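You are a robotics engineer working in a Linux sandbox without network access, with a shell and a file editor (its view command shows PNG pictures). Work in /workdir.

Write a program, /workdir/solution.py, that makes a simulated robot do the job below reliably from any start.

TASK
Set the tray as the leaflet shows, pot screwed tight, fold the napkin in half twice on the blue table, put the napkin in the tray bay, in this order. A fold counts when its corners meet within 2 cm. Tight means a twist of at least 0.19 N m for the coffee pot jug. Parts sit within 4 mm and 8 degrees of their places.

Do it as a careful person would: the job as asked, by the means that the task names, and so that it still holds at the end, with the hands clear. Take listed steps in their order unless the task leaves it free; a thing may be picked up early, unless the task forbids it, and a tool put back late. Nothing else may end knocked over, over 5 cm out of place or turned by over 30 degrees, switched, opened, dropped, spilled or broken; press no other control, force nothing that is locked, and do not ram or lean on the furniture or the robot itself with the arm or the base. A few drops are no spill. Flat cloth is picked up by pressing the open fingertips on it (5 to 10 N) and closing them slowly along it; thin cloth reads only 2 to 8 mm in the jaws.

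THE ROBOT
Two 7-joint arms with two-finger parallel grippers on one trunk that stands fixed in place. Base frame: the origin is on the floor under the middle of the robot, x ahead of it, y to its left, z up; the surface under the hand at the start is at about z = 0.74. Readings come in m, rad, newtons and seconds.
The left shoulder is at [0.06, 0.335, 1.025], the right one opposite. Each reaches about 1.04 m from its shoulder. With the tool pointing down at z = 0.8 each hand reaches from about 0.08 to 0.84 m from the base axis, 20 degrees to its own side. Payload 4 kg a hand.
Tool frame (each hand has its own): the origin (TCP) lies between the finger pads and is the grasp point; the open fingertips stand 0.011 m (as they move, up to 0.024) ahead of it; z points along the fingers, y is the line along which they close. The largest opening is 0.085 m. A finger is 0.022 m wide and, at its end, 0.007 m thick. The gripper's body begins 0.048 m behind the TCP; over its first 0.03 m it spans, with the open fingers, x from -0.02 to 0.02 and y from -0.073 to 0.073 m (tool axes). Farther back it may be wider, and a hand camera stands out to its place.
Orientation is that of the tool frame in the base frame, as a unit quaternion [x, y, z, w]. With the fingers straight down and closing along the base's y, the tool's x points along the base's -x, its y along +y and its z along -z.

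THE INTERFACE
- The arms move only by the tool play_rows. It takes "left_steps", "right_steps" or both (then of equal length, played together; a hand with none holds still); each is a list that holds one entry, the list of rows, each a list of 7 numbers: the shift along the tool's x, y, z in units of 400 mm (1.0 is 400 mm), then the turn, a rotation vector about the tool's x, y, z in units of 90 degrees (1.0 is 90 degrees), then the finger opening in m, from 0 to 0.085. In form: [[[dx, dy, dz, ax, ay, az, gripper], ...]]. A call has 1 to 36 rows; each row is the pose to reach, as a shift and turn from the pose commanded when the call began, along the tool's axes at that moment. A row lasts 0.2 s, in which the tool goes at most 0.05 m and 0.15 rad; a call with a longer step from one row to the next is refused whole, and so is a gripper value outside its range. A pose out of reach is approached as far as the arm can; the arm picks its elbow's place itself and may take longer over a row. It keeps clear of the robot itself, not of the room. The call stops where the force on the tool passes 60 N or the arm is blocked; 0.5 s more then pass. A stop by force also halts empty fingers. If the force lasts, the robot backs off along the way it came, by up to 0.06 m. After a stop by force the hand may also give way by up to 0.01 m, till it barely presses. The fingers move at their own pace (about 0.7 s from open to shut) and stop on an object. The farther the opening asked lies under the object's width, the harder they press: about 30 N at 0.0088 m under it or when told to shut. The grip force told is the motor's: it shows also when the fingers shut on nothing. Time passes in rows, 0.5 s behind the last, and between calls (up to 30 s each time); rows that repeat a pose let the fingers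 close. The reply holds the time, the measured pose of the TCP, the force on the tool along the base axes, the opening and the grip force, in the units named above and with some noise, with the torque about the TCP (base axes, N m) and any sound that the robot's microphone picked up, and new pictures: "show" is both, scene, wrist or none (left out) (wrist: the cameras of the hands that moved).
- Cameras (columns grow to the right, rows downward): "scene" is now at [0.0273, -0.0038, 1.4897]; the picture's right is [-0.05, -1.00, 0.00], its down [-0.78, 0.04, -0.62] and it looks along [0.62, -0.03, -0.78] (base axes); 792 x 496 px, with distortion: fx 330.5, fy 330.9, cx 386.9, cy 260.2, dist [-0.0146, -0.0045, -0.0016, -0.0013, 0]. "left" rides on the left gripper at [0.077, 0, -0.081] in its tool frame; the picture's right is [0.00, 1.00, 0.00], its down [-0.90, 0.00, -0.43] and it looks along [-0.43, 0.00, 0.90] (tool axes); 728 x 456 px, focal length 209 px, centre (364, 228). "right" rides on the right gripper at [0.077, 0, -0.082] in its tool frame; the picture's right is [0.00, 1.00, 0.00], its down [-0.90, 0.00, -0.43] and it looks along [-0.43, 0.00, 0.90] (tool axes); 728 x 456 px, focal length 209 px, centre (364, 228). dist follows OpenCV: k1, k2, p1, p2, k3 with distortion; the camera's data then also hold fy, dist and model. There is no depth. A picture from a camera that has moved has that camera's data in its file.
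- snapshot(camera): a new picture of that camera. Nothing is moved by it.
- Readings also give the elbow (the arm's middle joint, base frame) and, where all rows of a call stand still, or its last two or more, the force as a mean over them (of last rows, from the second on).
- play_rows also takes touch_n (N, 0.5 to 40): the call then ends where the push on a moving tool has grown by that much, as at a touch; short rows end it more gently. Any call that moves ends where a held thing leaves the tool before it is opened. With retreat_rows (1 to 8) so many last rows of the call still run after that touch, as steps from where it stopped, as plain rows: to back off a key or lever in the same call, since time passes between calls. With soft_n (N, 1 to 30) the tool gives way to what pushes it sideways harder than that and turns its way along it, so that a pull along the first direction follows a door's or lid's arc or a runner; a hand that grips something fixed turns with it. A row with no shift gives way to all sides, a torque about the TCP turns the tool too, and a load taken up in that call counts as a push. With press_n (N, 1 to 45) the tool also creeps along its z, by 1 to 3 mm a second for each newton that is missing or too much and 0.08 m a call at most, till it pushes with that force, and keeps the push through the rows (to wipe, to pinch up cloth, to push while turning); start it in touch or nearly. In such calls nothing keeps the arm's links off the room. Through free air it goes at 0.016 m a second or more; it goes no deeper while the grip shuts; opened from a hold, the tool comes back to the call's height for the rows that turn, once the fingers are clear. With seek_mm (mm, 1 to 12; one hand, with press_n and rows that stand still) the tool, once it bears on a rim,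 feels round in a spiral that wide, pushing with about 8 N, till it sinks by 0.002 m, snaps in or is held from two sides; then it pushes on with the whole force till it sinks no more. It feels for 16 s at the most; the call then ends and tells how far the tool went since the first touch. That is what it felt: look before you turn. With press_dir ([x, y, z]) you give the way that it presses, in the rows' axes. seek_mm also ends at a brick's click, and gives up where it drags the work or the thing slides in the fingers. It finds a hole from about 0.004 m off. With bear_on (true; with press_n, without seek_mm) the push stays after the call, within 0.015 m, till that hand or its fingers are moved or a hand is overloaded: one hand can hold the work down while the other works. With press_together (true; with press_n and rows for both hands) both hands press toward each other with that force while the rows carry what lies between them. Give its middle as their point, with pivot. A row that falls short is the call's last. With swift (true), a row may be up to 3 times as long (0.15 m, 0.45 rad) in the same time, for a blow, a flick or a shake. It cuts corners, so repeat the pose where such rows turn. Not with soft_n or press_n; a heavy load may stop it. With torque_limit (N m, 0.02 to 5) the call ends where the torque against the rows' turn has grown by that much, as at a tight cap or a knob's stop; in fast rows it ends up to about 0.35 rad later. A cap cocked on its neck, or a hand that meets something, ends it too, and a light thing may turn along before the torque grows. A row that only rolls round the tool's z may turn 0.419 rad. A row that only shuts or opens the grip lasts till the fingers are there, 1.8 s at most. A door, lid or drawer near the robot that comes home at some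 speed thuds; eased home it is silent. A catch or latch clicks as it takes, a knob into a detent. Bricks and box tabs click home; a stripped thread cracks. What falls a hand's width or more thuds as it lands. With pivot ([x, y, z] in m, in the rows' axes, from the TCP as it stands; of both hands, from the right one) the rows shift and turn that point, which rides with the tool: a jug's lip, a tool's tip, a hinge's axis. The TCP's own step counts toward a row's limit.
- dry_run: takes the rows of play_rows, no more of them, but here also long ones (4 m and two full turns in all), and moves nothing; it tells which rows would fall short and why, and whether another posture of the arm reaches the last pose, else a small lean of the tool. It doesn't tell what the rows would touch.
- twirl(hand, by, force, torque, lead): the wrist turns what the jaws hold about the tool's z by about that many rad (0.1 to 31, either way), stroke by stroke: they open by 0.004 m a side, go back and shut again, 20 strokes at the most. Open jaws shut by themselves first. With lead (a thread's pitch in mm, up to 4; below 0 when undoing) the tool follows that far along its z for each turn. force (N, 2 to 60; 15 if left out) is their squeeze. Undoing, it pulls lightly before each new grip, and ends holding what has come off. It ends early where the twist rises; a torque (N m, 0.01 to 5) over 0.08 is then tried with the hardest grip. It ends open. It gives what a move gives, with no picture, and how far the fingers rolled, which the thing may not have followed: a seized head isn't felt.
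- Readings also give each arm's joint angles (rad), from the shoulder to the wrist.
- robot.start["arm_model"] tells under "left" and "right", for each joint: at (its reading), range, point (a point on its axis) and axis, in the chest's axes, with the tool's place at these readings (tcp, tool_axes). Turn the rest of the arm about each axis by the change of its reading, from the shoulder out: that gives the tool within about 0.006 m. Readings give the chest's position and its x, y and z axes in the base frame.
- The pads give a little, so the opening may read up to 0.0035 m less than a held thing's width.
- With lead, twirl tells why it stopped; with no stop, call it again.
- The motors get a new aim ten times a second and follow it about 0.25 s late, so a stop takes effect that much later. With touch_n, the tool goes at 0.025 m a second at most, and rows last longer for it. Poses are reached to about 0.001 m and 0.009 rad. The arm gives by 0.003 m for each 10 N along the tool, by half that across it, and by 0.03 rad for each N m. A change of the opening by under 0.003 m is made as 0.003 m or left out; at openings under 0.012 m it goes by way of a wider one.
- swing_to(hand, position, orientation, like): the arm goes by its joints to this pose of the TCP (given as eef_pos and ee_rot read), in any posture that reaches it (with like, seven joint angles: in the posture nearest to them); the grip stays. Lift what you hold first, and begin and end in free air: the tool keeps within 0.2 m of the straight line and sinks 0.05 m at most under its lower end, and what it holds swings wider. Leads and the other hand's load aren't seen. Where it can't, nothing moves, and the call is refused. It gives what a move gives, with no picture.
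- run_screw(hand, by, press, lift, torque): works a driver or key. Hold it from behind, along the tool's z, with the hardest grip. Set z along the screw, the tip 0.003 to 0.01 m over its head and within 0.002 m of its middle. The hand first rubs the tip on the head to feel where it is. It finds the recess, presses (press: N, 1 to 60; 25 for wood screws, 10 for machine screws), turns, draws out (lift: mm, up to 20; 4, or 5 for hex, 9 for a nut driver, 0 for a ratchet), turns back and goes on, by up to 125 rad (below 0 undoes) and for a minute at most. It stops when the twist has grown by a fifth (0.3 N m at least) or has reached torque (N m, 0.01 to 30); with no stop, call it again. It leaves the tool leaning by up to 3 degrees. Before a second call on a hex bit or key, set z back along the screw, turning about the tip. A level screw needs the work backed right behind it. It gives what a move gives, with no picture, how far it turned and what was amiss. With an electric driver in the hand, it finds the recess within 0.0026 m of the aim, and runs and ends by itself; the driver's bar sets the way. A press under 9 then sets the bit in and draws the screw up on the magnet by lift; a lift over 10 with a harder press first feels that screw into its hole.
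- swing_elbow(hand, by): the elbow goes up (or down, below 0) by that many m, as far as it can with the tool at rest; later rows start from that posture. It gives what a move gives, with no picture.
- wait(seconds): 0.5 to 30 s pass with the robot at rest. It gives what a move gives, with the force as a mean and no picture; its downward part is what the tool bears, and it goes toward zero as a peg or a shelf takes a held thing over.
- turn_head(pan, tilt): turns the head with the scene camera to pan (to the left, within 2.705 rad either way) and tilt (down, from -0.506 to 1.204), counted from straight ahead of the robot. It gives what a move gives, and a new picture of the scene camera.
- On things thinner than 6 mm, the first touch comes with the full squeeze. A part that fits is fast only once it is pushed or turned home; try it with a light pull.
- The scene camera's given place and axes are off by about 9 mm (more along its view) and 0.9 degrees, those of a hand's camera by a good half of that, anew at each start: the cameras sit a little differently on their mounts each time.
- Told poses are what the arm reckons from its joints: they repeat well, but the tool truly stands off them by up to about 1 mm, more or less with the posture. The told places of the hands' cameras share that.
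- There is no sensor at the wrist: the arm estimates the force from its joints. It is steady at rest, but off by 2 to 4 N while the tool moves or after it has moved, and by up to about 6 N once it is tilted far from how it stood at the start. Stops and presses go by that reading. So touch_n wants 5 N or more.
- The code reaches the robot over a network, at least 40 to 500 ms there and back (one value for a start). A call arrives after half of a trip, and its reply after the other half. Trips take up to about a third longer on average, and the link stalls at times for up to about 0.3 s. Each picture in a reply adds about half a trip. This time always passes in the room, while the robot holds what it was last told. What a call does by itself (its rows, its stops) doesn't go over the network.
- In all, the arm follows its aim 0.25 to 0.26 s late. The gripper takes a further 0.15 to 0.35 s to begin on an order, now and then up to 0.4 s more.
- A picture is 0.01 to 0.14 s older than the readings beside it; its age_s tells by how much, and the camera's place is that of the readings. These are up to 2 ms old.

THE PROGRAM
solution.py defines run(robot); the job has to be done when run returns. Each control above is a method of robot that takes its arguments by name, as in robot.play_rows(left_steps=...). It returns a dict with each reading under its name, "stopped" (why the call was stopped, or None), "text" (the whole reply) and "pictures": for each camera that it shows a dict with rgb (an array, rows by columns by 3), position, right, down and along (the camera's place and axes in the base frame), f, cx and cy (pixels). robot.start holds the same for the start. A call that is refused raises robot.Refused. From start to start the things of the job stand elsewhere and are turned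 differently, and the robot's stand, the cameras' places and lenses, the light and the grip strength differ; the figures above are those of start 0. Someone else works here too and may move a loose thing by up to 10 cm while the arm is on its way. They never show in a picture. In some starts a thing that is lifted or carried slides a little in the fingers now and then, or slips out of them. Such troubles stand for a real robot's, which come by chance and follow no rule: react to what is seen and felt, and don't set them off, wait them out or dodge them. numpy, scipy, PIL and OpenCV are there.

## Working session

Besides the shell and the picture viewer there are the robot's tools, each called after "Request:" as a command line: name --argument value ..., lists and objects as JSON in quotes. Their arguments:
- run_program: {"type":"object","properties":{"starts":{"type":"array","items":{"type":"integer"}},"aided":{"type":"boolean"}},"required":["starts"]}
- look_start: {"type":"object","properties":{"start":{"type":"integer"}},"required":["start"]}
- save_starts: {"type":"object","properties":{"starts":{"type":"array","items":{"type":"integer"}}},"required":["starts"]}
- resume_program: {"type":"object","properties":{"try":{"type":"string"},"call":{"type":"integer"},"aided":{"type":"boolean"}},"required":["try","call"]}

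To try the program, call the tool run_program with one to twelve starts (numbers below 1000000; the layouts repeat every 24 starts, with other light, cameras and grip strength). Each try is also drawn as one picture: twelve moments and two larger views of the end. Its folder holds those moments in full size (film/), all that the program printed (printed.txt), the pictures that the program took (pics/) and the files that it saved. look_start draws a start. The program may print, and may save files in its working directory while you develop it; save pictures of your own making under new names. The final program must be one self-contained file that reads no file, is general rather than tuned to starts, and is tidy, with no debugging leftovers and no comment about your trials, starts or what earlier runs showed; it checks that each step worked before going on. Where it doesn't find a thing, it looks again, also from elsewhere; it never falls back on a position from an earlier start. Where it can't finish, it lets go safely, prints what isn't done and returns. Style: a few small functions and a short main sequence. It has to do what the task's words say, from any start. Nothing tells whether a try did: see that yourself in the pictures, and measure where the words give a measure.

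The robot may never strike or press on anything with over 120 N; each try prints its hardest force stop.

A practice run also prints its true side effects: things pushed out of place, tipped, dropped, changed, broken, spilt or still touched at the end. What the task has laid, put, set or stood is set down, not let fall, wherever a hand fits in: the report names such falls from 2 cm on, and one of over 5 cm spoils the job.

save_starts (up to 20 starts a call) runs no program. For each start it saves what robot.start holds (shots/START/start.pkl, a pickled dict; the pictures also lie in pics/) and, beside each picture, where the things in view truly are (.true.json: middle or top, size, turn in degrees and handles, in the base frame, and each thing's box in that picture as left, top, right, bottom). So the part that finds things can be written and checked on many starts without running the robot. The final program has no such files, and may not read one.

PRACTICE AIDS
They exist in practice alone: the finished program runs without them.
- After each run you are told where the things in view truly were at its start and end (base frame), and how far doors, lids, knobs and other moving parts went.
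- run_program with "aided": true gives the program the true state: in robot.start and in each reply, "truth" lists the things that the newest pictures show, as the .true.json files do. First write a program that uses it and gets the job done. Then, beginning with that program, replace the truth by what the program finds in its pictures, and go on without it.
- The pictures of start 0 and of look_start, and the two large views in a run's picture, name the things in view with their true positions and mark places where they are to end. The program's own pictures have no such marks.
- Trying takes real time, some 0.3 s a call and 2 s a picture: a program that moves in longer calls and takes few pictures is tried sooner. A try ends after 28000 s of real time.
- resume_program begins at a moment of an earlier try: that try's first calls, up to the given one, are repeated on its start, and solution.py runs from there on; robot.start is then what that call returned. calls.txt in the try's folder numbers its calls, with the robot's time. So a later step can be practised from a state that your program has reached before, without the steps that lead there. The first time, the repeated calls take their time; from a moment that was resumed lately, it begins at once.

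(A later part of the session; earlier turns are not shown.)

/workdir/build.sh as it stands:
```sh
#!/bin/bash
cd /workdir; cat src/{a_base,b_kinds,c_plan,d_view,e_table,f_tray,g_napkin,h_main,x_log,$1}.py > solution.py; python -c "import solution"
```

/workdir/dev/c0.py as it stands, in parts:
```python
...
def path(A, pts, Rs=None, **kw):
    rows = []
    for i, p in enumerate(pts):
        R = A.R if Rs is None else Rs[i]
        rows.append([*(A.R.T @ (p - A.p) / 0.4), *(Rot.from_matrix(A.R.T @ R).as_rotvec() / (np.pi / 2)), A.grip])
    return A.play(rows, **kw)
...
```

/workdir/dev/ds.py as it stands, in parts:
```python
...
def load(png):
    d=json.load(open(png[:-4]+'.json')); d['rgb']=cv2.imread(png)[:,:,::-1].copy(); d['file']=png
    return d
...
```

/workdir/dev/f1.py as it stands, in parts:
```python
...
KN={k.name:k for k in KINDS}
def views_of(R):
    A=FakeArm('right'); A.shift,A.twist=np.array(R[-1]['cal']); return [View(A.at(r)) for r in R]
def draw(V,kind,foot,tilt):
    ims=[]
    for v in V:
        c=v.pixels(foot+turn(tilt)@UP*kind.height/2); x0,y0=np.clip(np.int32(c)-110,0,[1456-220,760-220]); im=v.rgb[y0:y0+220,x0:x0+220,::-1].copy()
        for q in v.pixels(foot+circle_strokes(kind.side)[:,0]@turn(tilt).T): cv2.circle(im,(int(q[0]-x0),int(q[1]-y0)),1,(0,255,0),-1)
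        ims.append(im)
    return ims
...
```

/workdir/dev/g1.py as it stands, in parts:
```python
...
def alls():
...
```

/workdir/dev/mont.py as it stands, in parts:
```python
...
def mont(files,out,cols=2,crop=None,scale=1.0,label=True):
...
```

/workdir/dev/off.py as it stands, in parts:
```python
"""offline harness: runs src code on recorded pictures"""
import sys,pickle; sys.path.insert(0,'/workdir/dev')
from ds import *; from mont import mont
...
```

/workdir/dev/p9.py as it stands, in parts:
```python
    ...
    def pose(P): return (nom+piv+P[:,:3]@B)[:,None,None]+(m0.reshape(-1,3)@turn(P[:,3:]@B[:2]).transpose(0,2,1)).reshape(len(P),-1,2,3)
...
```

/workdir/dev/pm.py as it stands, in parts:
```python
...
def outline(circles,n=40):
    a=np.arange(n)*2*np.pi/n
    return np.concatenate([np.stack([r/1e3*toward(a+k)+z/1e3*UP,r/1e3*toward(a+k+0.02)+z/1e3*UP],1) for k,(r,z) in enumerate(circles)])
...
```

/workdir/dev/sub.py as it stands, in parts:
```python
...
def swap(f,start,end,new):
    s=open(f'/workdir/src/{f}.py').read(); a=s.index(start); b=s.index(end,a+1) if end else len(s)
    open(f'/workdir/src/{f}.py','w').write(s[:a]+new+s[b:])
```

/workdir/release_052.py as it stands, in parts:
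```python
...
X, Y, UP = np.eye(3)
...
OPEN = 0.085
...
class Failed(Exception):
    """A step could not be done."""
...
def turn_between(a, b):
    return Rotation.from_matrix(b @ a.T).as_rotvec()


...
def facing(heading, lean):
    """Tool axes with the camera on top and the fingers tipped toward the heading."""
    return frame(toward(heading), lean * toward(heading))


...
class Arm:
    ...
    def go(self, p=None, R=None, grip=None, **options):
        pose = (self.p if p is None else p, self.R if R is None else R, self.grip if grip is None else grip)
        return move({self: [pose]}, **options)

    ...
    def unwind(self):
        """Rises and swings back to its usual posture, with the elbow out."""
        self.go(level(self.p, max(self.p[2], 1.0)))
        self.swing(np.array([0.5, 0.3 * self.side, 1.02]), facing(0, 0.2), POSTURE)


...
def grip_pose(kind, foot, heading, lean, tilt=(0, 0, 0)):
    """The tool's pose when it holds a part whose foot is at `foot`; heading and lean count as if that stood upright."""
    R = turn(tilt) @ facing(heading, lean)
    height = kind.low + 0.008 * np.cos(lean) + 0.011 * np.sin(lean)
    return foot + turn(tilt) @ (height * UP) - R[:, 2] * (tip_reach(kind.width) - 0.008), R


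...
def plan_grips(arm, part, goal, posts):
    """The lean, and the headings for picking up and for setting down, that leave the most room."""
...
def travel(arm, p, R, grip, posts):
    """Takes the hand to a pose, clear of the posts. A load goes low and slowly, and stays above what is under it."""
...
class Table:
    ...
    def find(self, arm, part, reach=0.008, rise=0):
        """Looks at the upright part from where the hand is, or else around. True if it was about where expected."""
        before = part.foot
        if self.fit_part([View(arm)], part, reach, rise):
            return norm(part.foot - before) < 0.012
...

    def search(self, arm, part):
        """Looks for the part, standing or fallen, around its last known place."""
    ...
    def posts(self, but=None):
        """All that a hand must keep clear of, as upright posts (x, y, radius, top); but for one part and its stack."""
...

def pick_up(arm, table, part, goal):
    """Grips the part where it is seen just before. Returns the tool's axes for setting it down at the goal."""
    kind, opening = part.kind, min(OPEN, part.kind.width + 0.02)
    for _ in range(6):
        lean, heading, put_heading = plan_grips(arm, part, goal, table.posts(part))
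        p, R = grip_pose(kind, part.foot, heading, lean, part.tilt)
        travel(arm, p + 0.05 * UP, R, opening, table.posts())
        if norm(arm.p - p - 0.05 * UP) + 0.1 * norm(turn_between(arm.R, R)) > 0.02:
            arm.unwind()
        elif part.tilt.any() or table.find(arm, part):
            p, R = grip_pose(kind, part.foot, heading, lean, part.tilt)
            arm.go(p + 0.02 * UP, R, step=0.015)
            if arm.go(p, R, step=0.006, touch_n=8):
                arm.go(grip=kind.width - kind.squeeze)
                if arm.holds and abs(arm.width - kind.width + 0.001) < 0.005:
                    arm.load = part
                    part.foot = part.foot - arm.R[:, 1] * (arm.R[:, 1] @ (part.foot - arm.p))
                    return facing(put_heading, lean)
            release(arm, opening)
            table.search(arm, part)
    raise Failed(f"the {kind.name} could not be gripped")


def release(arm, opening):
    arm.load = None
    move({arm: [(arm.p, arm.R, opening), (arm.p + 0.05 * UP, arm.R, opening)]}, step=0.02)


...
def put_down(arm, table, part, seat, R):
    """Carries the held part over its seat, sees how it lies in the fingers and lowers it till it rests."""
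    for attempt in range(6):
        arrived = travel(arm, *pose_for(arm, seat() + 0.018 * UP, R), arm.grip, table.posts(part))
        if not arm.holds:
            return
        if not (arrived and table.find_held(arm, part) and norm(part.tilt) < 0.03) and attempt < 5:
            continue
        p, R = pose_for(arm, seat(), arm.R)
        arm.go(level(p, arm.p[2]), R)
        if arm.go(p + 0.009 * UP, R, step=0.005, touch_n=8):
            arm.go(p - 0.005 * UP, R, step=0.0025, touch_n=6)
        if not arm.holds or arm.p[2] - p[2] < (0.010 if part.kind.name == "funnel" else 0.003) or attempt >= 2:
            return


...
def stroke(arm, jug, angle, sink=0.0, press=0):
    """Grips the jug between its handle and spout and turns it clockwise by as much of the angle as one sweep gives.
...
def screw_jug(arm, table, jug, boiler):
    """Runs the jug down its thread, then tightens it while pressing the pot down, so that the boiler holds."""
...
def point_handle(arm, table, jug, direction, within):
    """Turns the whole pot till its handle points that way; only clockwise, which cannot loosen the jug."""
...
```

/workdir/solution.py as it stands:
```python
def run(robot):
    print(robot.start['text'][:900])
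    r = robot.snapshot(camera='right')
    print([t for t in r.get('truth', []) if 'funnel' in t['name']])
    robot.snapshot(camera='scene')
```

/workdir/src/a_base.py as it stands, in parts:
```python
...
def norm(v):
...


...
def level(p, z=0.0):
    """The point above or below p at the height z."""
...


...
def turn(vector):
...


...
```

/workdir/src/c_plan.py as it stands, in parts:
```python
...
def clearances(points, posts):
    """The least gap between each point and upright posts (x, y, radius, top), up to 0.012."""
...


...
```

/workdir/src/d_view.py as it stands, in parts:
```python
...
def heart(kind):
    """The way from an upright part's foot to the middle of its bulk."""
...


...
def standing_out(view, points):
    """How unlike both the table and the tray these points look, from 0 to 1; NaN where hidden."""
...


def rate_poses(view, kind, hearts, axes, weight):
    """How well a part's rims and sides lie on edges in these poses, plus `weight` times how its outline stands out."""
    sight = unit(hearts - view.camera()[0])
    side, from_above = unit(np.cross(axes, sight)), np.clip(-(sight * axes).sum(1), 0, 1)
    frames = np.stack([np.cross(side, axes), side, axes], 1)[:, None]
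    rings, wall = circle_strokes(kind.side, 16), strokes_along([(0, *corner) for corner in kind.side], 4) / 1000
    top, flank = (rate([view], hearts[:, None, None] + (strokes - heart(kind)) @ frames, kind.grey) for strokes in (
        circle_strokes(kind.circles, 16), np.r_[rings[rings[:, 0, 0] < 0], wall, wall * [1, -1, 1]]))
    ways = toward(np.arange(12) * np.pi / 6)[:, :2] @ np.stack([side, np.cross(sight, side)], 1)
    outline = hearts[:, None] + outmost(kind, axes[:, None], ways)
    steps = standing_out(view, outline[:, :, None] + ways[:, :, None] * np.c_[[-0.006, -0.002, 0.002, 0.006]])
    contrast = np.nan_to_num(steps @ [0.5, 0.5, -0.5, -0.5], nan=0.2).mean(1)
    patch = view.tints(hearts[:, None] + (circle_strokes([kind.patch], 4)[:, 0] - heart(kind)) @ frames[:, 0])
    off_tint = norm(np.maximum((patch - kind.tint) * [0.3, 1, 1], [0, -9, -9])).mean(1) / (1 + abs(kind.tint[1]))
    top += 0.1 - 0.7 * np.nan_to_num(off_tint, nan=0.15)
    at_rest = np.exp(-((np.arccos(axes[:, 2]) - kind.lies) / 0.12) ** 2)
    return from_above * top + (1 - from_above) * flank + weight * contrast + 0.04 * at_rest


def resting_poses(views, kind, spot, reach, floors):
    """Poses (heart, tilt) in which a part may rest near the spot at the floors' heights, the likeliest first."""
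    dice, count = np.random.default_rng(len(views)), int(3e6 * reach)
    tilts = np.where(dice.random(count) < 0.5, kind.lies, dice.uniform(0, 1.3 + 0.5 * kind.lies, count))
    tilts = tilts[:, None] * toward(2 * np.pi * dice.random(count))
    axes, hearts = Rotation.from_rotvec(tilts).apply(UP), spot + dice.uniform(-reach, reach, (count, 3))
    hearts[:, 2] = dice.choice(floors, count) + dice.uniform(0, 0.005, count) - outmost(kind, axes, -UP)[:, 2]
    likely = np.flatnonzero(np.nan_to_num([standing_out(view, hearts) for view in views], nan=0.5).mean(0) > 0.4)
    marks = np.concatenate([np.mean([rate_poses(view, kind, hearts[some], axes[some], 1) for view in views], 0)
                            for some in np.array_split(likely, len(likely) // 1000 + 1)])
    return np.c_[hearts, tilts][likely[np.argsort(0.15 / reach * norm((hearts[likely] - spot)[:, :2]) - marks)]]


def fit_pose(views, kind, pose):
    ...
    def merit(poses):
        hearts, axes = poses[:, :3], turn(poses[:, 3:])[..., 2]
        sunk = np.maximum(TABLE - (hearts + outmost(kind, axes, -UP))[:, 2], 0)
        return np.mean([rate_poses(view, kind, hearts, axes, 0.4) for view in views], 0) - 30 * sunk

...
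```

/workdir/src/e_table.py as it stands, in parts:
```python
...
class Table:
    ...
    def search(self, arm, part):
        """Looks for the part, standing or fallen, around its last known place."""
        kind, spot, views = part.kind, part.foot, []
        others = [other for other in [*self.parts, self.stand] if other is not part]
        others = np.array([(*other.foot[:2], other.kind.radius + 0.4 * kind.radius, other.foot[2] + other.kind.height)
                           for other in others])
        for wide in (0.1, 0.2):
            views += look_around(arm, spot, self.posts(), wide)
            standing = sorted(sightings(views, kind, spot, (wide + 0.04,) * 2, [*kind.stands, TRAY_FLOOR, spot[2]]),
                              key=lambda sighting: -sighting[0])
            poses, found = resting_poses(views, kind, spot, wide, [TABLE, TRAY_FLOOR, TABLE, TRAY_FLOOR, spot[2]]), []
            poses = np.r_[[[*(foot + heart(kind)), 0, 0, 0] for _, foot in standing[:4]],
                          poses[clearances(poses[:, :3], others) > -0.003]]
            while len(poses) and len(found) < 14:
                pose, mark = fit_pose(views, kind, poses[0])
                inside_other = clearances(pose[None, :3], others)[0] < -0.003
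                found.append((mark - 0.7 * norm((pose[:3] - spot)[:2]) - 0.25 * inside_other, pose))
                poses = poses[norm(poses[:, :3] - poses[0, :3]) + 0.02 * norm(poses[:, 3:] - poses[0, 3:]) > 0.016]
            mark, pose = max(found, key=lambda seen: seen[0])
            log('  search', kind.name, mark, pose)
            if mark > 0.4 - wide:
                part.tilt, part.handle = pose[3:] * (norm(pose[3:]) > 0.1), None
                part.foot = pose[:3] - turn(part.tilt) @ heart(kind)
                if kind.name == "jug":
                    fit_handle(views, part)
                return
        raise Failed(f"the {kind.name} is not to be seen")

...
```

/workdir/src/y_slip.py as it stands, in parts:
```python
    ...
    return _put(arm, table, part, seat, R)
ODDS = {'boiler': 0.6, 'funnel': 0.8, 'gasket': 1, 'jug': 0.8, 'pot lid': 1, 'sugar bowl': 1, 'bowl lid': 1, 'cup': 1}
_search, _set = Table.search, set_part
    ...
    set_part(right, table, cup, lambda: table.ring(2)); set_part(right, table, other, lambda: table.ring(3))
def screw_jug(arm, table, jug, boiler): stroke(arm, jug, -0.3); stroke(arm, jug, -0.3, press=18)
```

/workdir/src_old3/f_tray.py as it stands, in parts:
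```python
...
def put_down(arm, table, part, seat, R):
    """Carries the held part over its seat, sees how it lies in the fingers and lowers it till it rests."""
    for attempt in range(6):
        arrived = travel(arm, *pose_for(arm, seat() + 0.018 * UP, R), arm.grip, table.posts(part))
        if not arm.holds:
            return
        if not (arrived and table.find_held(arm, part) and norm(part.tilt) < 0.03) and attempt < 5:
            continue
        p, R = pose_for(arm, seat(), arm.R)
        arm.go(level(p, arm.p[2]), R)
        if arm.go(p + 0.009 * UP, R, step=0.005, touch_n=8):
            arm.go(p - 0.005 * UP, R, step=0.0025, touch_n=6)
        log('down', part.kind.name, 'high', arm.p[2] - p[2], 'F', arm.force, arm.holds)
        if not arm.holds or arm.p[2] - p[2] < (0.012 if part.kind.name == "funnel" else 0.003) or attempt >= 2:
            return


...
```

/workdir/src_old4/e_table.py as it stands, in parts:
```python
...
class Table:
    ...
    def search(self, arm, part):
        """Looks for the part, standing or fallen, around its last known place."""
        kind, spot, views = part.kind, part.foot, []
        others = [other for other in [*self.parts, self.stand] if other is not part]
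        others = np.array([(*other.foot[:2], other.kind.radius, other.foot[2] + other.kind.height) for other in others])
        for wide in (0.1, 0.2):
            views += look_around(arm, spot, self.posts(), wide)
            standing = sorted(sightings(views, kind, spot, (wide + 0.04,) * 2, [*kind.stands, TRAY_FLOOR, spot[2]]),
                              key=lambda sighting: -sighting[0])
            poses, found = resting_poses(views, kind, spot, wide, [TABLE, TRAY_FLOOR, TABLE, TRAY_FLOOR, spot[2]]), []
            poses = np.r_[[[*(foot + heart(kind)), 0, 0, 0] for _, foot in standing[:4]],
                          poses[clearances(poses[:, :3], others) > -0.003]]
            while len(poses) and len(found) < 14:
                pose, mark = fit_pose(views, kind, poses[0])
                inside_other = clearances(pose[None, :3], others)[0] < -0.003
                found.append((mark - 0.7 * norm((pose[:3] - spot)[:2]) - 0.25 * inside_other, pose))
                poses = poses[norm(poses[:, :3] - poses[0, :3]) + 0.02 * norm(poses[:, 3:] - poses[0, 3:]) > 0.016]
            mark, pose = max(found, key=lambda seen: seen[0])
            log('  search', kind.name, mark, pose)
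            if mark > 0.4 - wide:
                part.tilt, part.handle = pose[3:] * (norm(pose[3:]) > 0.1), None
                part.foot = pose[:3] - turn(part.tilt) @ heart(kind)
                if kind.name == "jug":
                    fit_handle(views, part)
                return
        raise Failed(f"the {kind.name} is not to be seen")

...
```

```bash
cd /workdir; cat > dev/g4.py <<'E'
from g1 import *
os.chdir('/workdir')
D={o[0]:o for f in glob.glob(f'/tmp/g1_{sys.argv[1]}_*.pkl') for o in pickle.load(open(f,'rb'))}; ims=[]
want=dict(a.split(':') for a in sys.argv[2:])
for tag,m,rs,others in alls():
    if tag not in want: continue
    V=views_of(rs); k=KN[m['kind']]; F,E=D[tag][2:]
    i=max([i for i in range(len(F)) if abs(E[i][0]-float(want[tag]))<1],key=lambda i:F[i][1]); q=F[i][0]
    print(tag,np.round(q,3),[f'{f[1]:.2f}/{e[0]:.0f}' for f,e in zip(F,E)])
    ims+=draw(V,k,q[:3]-turn(q[3:])@heart(k),q[3:])
mont(ims,'v/m.png',6)
E
rm -f v/m.png; python dev/g4.py b 65.2:82 1040.22:175 1032.23:106 65.9:264 60.12:3 62.4:7 1040.51:5 1039.43:130
```

```text
60.12 [ 0.714 -0.066  0.771  1.678  0.286  0.   ] ['0.36/157', '0.16/147', '0.30/11', '0.32/12', '0.33/20', '0.33/12', '0.31/9', '0.31/9', '0.29/14', '0.30/11', '0.31/3', '0.28/8', '0.33/3', '0.31/9']
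62.4 [ 0.649  0.007  0.772 -0.833 -0.826  0.   ] ['0.26/92', '0.18/51', '0.34/20', '0.62/1', '0.39/19', '0.35/8', '0.31/19', '0.39/19', '0.44/7', '0.35/22', '0.38/19', '0.36/11', '0.30/19', '0.35/9']
65.2 [ 0.615 -0.153  0.764  0.159  1.041  0.   ] ['0.24/124', '0.24/137', '0.17/177', '0.22/25', '0.48/82', '0.33/69', '0.34/82', '0.41/3', '0.40/2', '0.33/70', '0.28/70', '0.39/30', '0.27/23', '0.39/30']
65.9 [ 0.67  -0.145  0.763 -0.112 -0.095  0.   ] ['0.47/264', '0.20/195', '0.44/268', '0.43/267', '0.40/263', '0.42/266', '0.34/228', '0.44/268', '0.38/263', '0.34/224', '0.46/263', '0.37/265', '0.47/264', '0.36/260']
1032.23 [ 0.768 -0.103  0.826 -0.998 -0.127  0.   ] ['0.48/99', '0.29/43', '0.37/113', '0.40/106', '0.32/106', '0.34/107', '0.35/121', '0.25/116', '0.26/11', '0.38/113', '0.31/105', '0.34/123', '0.31/40', '0.26/26']
1039.43 [ 0.739 -0.144  0.767 -1.887  0.101  0.   ] ['0.14/104', '0.18/133', '0.12/63', '0.26/129', '0.27/135', '0.30/130', '0.20/116', '0.36/130', '0.26/127', '0.27/133', '0.33/131', '0.17/128', '0.35/130', '0.17/124']
1040.22 [ 0.465 -0.266  0.782 -0.046  0.289  0.   ] ['0.50/175', '0.32/126', '0.16/153', '0.37/2', '0.37/13', '0.35/6', '0.35/90', '0.37/13', '0.41/113', '0.35/90', '0.37/15', '0.35/3', '0.37/2', '0.36/113']
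1040.51 [ 0.585 -0.087  0.769  0.703 -1.925  0.   ] ['0.17/135', '0.28/140', '0.54/218', '0.54/5', '0.53/1', '0.37/3', '0.53/1', '0.47/4', '0.40/10', '0.53/6', '0.36/2', '0.53/1', '0.51/2', '0.48/3']
```

View /workdir/v/m.png

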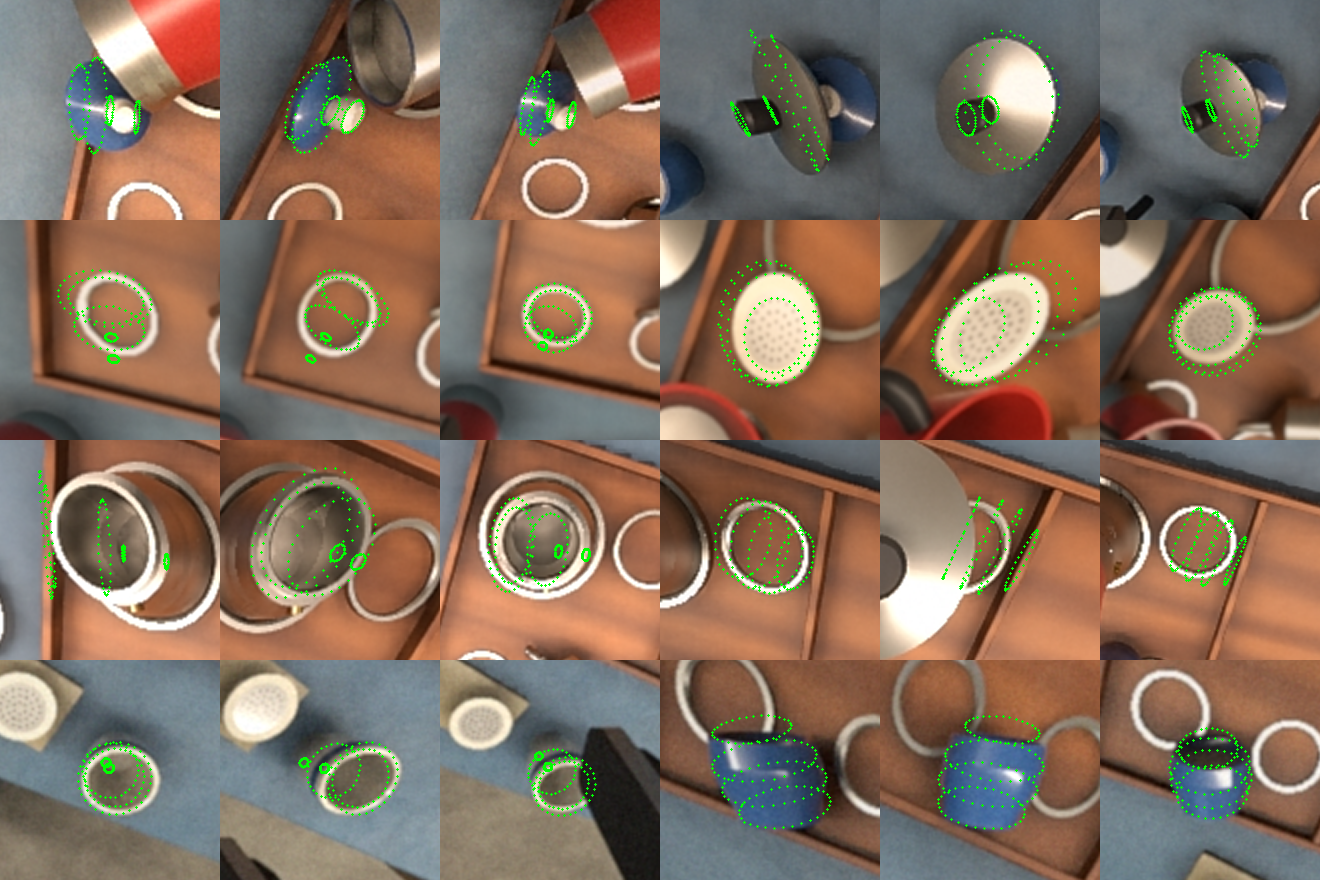

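```bash
cd /workdir; cat > /tmp/e.py <<'E'
import sys; sys.path.insert(0,'/workdir/dev'); from sub import *
sub('e_table','''other.kind.radius + 0.4 * kind.radius, other.foot[2] + other.kind.height)
                           for other in others])''','other.kind.radius, other.foot[2] + other.kind.height) for other in others])','len(found) < 14','len(found) < 22')
sub('d_view','''def resting_poses(''','''def agreed_rating(views, kind, hearts, axes, weight):
    """The poses' rating in all the views; one good view alone counts for little."""
    marks = np.array([rate_poses(view, kind, hearts, axes, weight) for view in views])
    return np.minimum(marks, np.median(marks, 0) + 0.05).mean(0)


def resting_poses(''','np.mean([rate_poses(view, kind, hearts[some], axes[some], 1) for view in views], 0)','agreed_rating(views, kind, hearts[some], axes[some], 1)',
'np.mean([rate_poses(view, kind, hearts, axes, 0.4) for view in views], 0)','agreed_rating(views, kind, hearts, axes, 0.4)')
E
python /tmp/e.py; export OMP_NUM_THREADS=1 OPENBLAS_NUM_THREADS=1; (python dev/g1.py 0 c > /tmp/c0.txt 2>&1 & python dev/g1.py 1 c > /tmp/c1.txt 2>&1; wait); cat /tmp/c0.txt /tmp/c1.txt | grep -c .; cat /tmp/c0.txt /tmp/c1.txt | grep -v 'OK acc'; grep -h funnel /tmp/c?.txt | grep 'OK acc'
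```

```text
Still running in the background as job /tmp/bash_jobs.1000/b9fd4fbfbfc0 (pid 5756).
```

```bash
cat /tmp/bash_jobs.1000/b9fd4fbfbfc0/stdout
```

```text
84
61.7 sugar bowl 76 BAD acc 0.30 203/27 first [] 15s
62.9 cup 180 BAD acc 0.44 17/-21 first [] 11s
63.8 sugar bowl 168 BAD acc 0.44 8/-23 first [] 15s
65.2 funnel 62 BAD acc 0.40 85/-4 first [4] 12s
1040.22 funnel 77 BAD acc 0.41 176/-66 first [] 14s
60.1 boiler 103 OK REJ 0.27 2/-1 first [4] 12s
63.10 bowl lid 107 BAD REJ 0.26 8/19 first [13] 15s
65.9 sugar bowl 76 BAD acc 0.38 264/-68 first [] 14s
1032.23 funnel 62 BAD acc 0.35 107/-3 first [] 13s
1037.19 funnel 62 BAD acc 0.42 6/-1 first [] 14s
1038.22 funnel 180 BAD acc 0.30 15/-122 first [] 10s
1039.43 sugar bowl 172 BAD acc 0.32 131/-57 first [] 13s
1040.51 sugar bowl 76 BAD acc 0.51 5/41 first [4] 16s
60.2 funnel 62 OK acc 0.33 2/-0 first [10] 11s
61.2 funnel 62 OK acc 0.34 3/2 first [4] 18s
62.1 funnel 62 OK acc 0.33 2/-0 first [6] 13s
2026.19 funnel 64 OK acc 0.34 1/-1 first [13] 12s
63.2 funnel 62 OK acc 0.42 2/-1 first [4] 12s
1033.19 funnel 62 OK acc 0.38 3/-1 first [2] 13s
1044.19 funnel 45 OK acc 0.70 0/1 first [2] 15s
```

```bash
cd /workdir; cat > /tmp/e.py <<'E'
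import sys; sys.path.insert(0,'/workdir/dev'); from sub import *
sub('e_table','''                inside_other = clearances(pose[None, :3], others)[0] < -0.003
                found.append((mark - 0.7 * norm((pose[:3] - spot)[:2]) - 0.25 * inside_other, pose))
''','''                in_or_on_other = clearances(np.array([pose[:3], level(pose)]), others) < -0.003
                found.append((mark - 0.7 * norm((pose[:3] - spot)[:2]) - 0.12 * in_or_on_other.sum(), pose))
''')
sub('d_view','''    steps = standing_out(view, outline[:, :, None] + ways[:, :, None] * np.c_[[-0.006, -0.002, 0.002, 0.006]])
    contrast = np.nan_to_num(steps @ [0.5, 0.5, -0.5, -0.5], nan=0.2).mean(1)
''','''    steps = standing_out(view, outline[:, :, None] + ways[:, :, None] * np.c_[[-12, -6, -2, 2, 6]] / 1000)
    contrast = np.nan_to_num(steps @ [0.45, 0.3, 0.35, -0.5, -0.5], nan=0.2).mean(1)
''')
E
python /tmp/e.py; export OMP_NUM_THREADS=1 OPENBLAS_NUM_THREADS=1; (python dev/g1.py 0 d > /tmp/d0.txt 2>&1 & python dev/g1.py 1 d > /tmp/d1.txt 2>&1; wait); cat /tmp/d0.txt /tmp/d1.txt | grep -c .; cat /tmp/d0.txt /tmp/d1.txt | grep -v 'OK acc'; grep -h funnel /tmp/d?.txt | grep 'OK acc'
```

```text
Still running in the background as job /tmp/bash_jobs.1000/f796e523bd94 (pid 5909).
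```

```bash
cat /tmp/bash_jobs.1000/f796e523bd94/stdout
```

```text
84
61.7 sugar bowl 76 BAD REJ 0.21 202/28 first [] 14s
62.9 cup 180 BAD acc 0.44 16/-47 first [] 10s
63.8 sugar bowl 168 BAD acc 0.50 8/-23 first [16] 16s
1039.51 cup 62 BAD acc 0.34 61/9 first [] 17s
1040.22 funnel 77 BAD acc 0.40 13/-13 first [12] 15s
60.1 boiler 103 BAD REJ 0.28 13/-1 first [] 12s
63.10 bowl lid 107 BAD REJ 0.30 8/20 first [5] 16s
65.9 sugar bowl 76 BAD acc 0.34 264/-68 first [] 15s
1037.19 funnel 62 BAD acc 0.47 6/-1 first [3] 14s
1038.22 funnel 180 BAD acc 0.39 14/-122 first [] 10s
1039.43 sugar bowl 172 BAD REJ 0.22 119/-98 first [] 13s
1040.51 sugar bowl 76 BAD acc 0.54 5/41 first [4] 15s
60.2 funnel 62 OK acc 0.37 2/0 first [7] 11s
61.2 funnel 62 OK acc 0.39 4/2 first [4] 16s
62.1 funnel 62 OK acc 0.41 2/0 first [5] 14s
65.2 funnel 62 OK acc 0.45 3/-1 first [4] 12s
2026.19 funnel 64 OK acc 0.37 1/-1 first [6] 14s
63.2 funnel 62 OK acc 0.52 2/-0 first [4] 12s
1032.23 funnel 62 OK acc 0.31 4/-0 first [17] 13s
1033.19 funnel 62 OK acc 0.44 2/-1 first [2] 13s
1044.19 funnel 45 OK acc 0.73 0/2 first [2] 16s
```

```bash
cd /workdir; cat > /tmp/e.py <<'E'
import sys; sys.path.insert(0,'/workdir/dev'); from sub import *
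swap('f_tray','def pick_up(','def release(','''def take_hold(arm, part, p, R):
    """Lowers the open hand to its grip pose, shuts it and lifts a little. True if the part has come along."""
    kind = part.kind
    arm.go(p + 0.02 * UP, R, step=0.015)
    if not arm.go(p, R, step=0.006, touch_n=8):
        return False
    arm.go(grip=kind.width - kind.squeeze)
    log('grip', kind.name, 'R', R[:, 2], 'w', arm.width - kind.width, arm.holds)
    if not (arm.holds and arm.grip + 0.0008 < arm.width < kind.width + 0.004):
        return False
    arm.load = part
    part.foot = part.foot - arm.R[:, 1] * (arm.R[:, 1] @ (part.foot - arm.p))
    return arm.go(arm.p + 0.006 * UP) and arm.holds


def pick_up(arm, table, part, goal):
    """Grips the part where it is seen just before. Returns the tool's axes for setting it down at the goal."""
    kind, opening = part.kind, min(OPEN, part.kind.width + 0.02)
    for _ in range(6):
        lean, heading, put_heading = plan_grips(arm, part, goal, table.posts(part))
        p, R = grip_pose(kind, part.foot, heading, lean, part.tilt)
        travel(arm, p + 0.05 * UP, R, opening, table.posts())
        if norm(arm.p - p - 0.05 * UP) + 0.1 * norm(turn_between(arm.R, R)) > 0.02:
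            arm.unwind()
        elif part.tilt.any() or table.find(arm, part):
            if take_hold(arm, part, *grip_pose(kind, part.foot, heading, lean, part.tilt)):
                return facing(put_heading, lean)
            release(arm, opening)
            table.search(arm, part)
    raise Failed(f"the {kind.name} could not be gripped")


''')
sub('f_tray','(0.010 if part.kind.name','(0.012 if part.kind.name','''def release(arm, opening):
''','''def release(arm, opening):
    """Opens the fingers and draws them up."""
''')
sub('y_slip',"'funnel': 0.8","'funnel': 1","def screw_jug(arm, table, jug, boiler): stroke(arm, jug, -0.3); stroke(arm, jug, -0.3, press=18)","def screw_jug(arm, table, jug, boiler): stroke(arm, jug, 0.3); stroke(arm, jug, 0.3, press=18)\ndef point_handle(*a): pass")
E
python /tmp/e.py; ./build.sh y_slip
```

```text
(no output)
```

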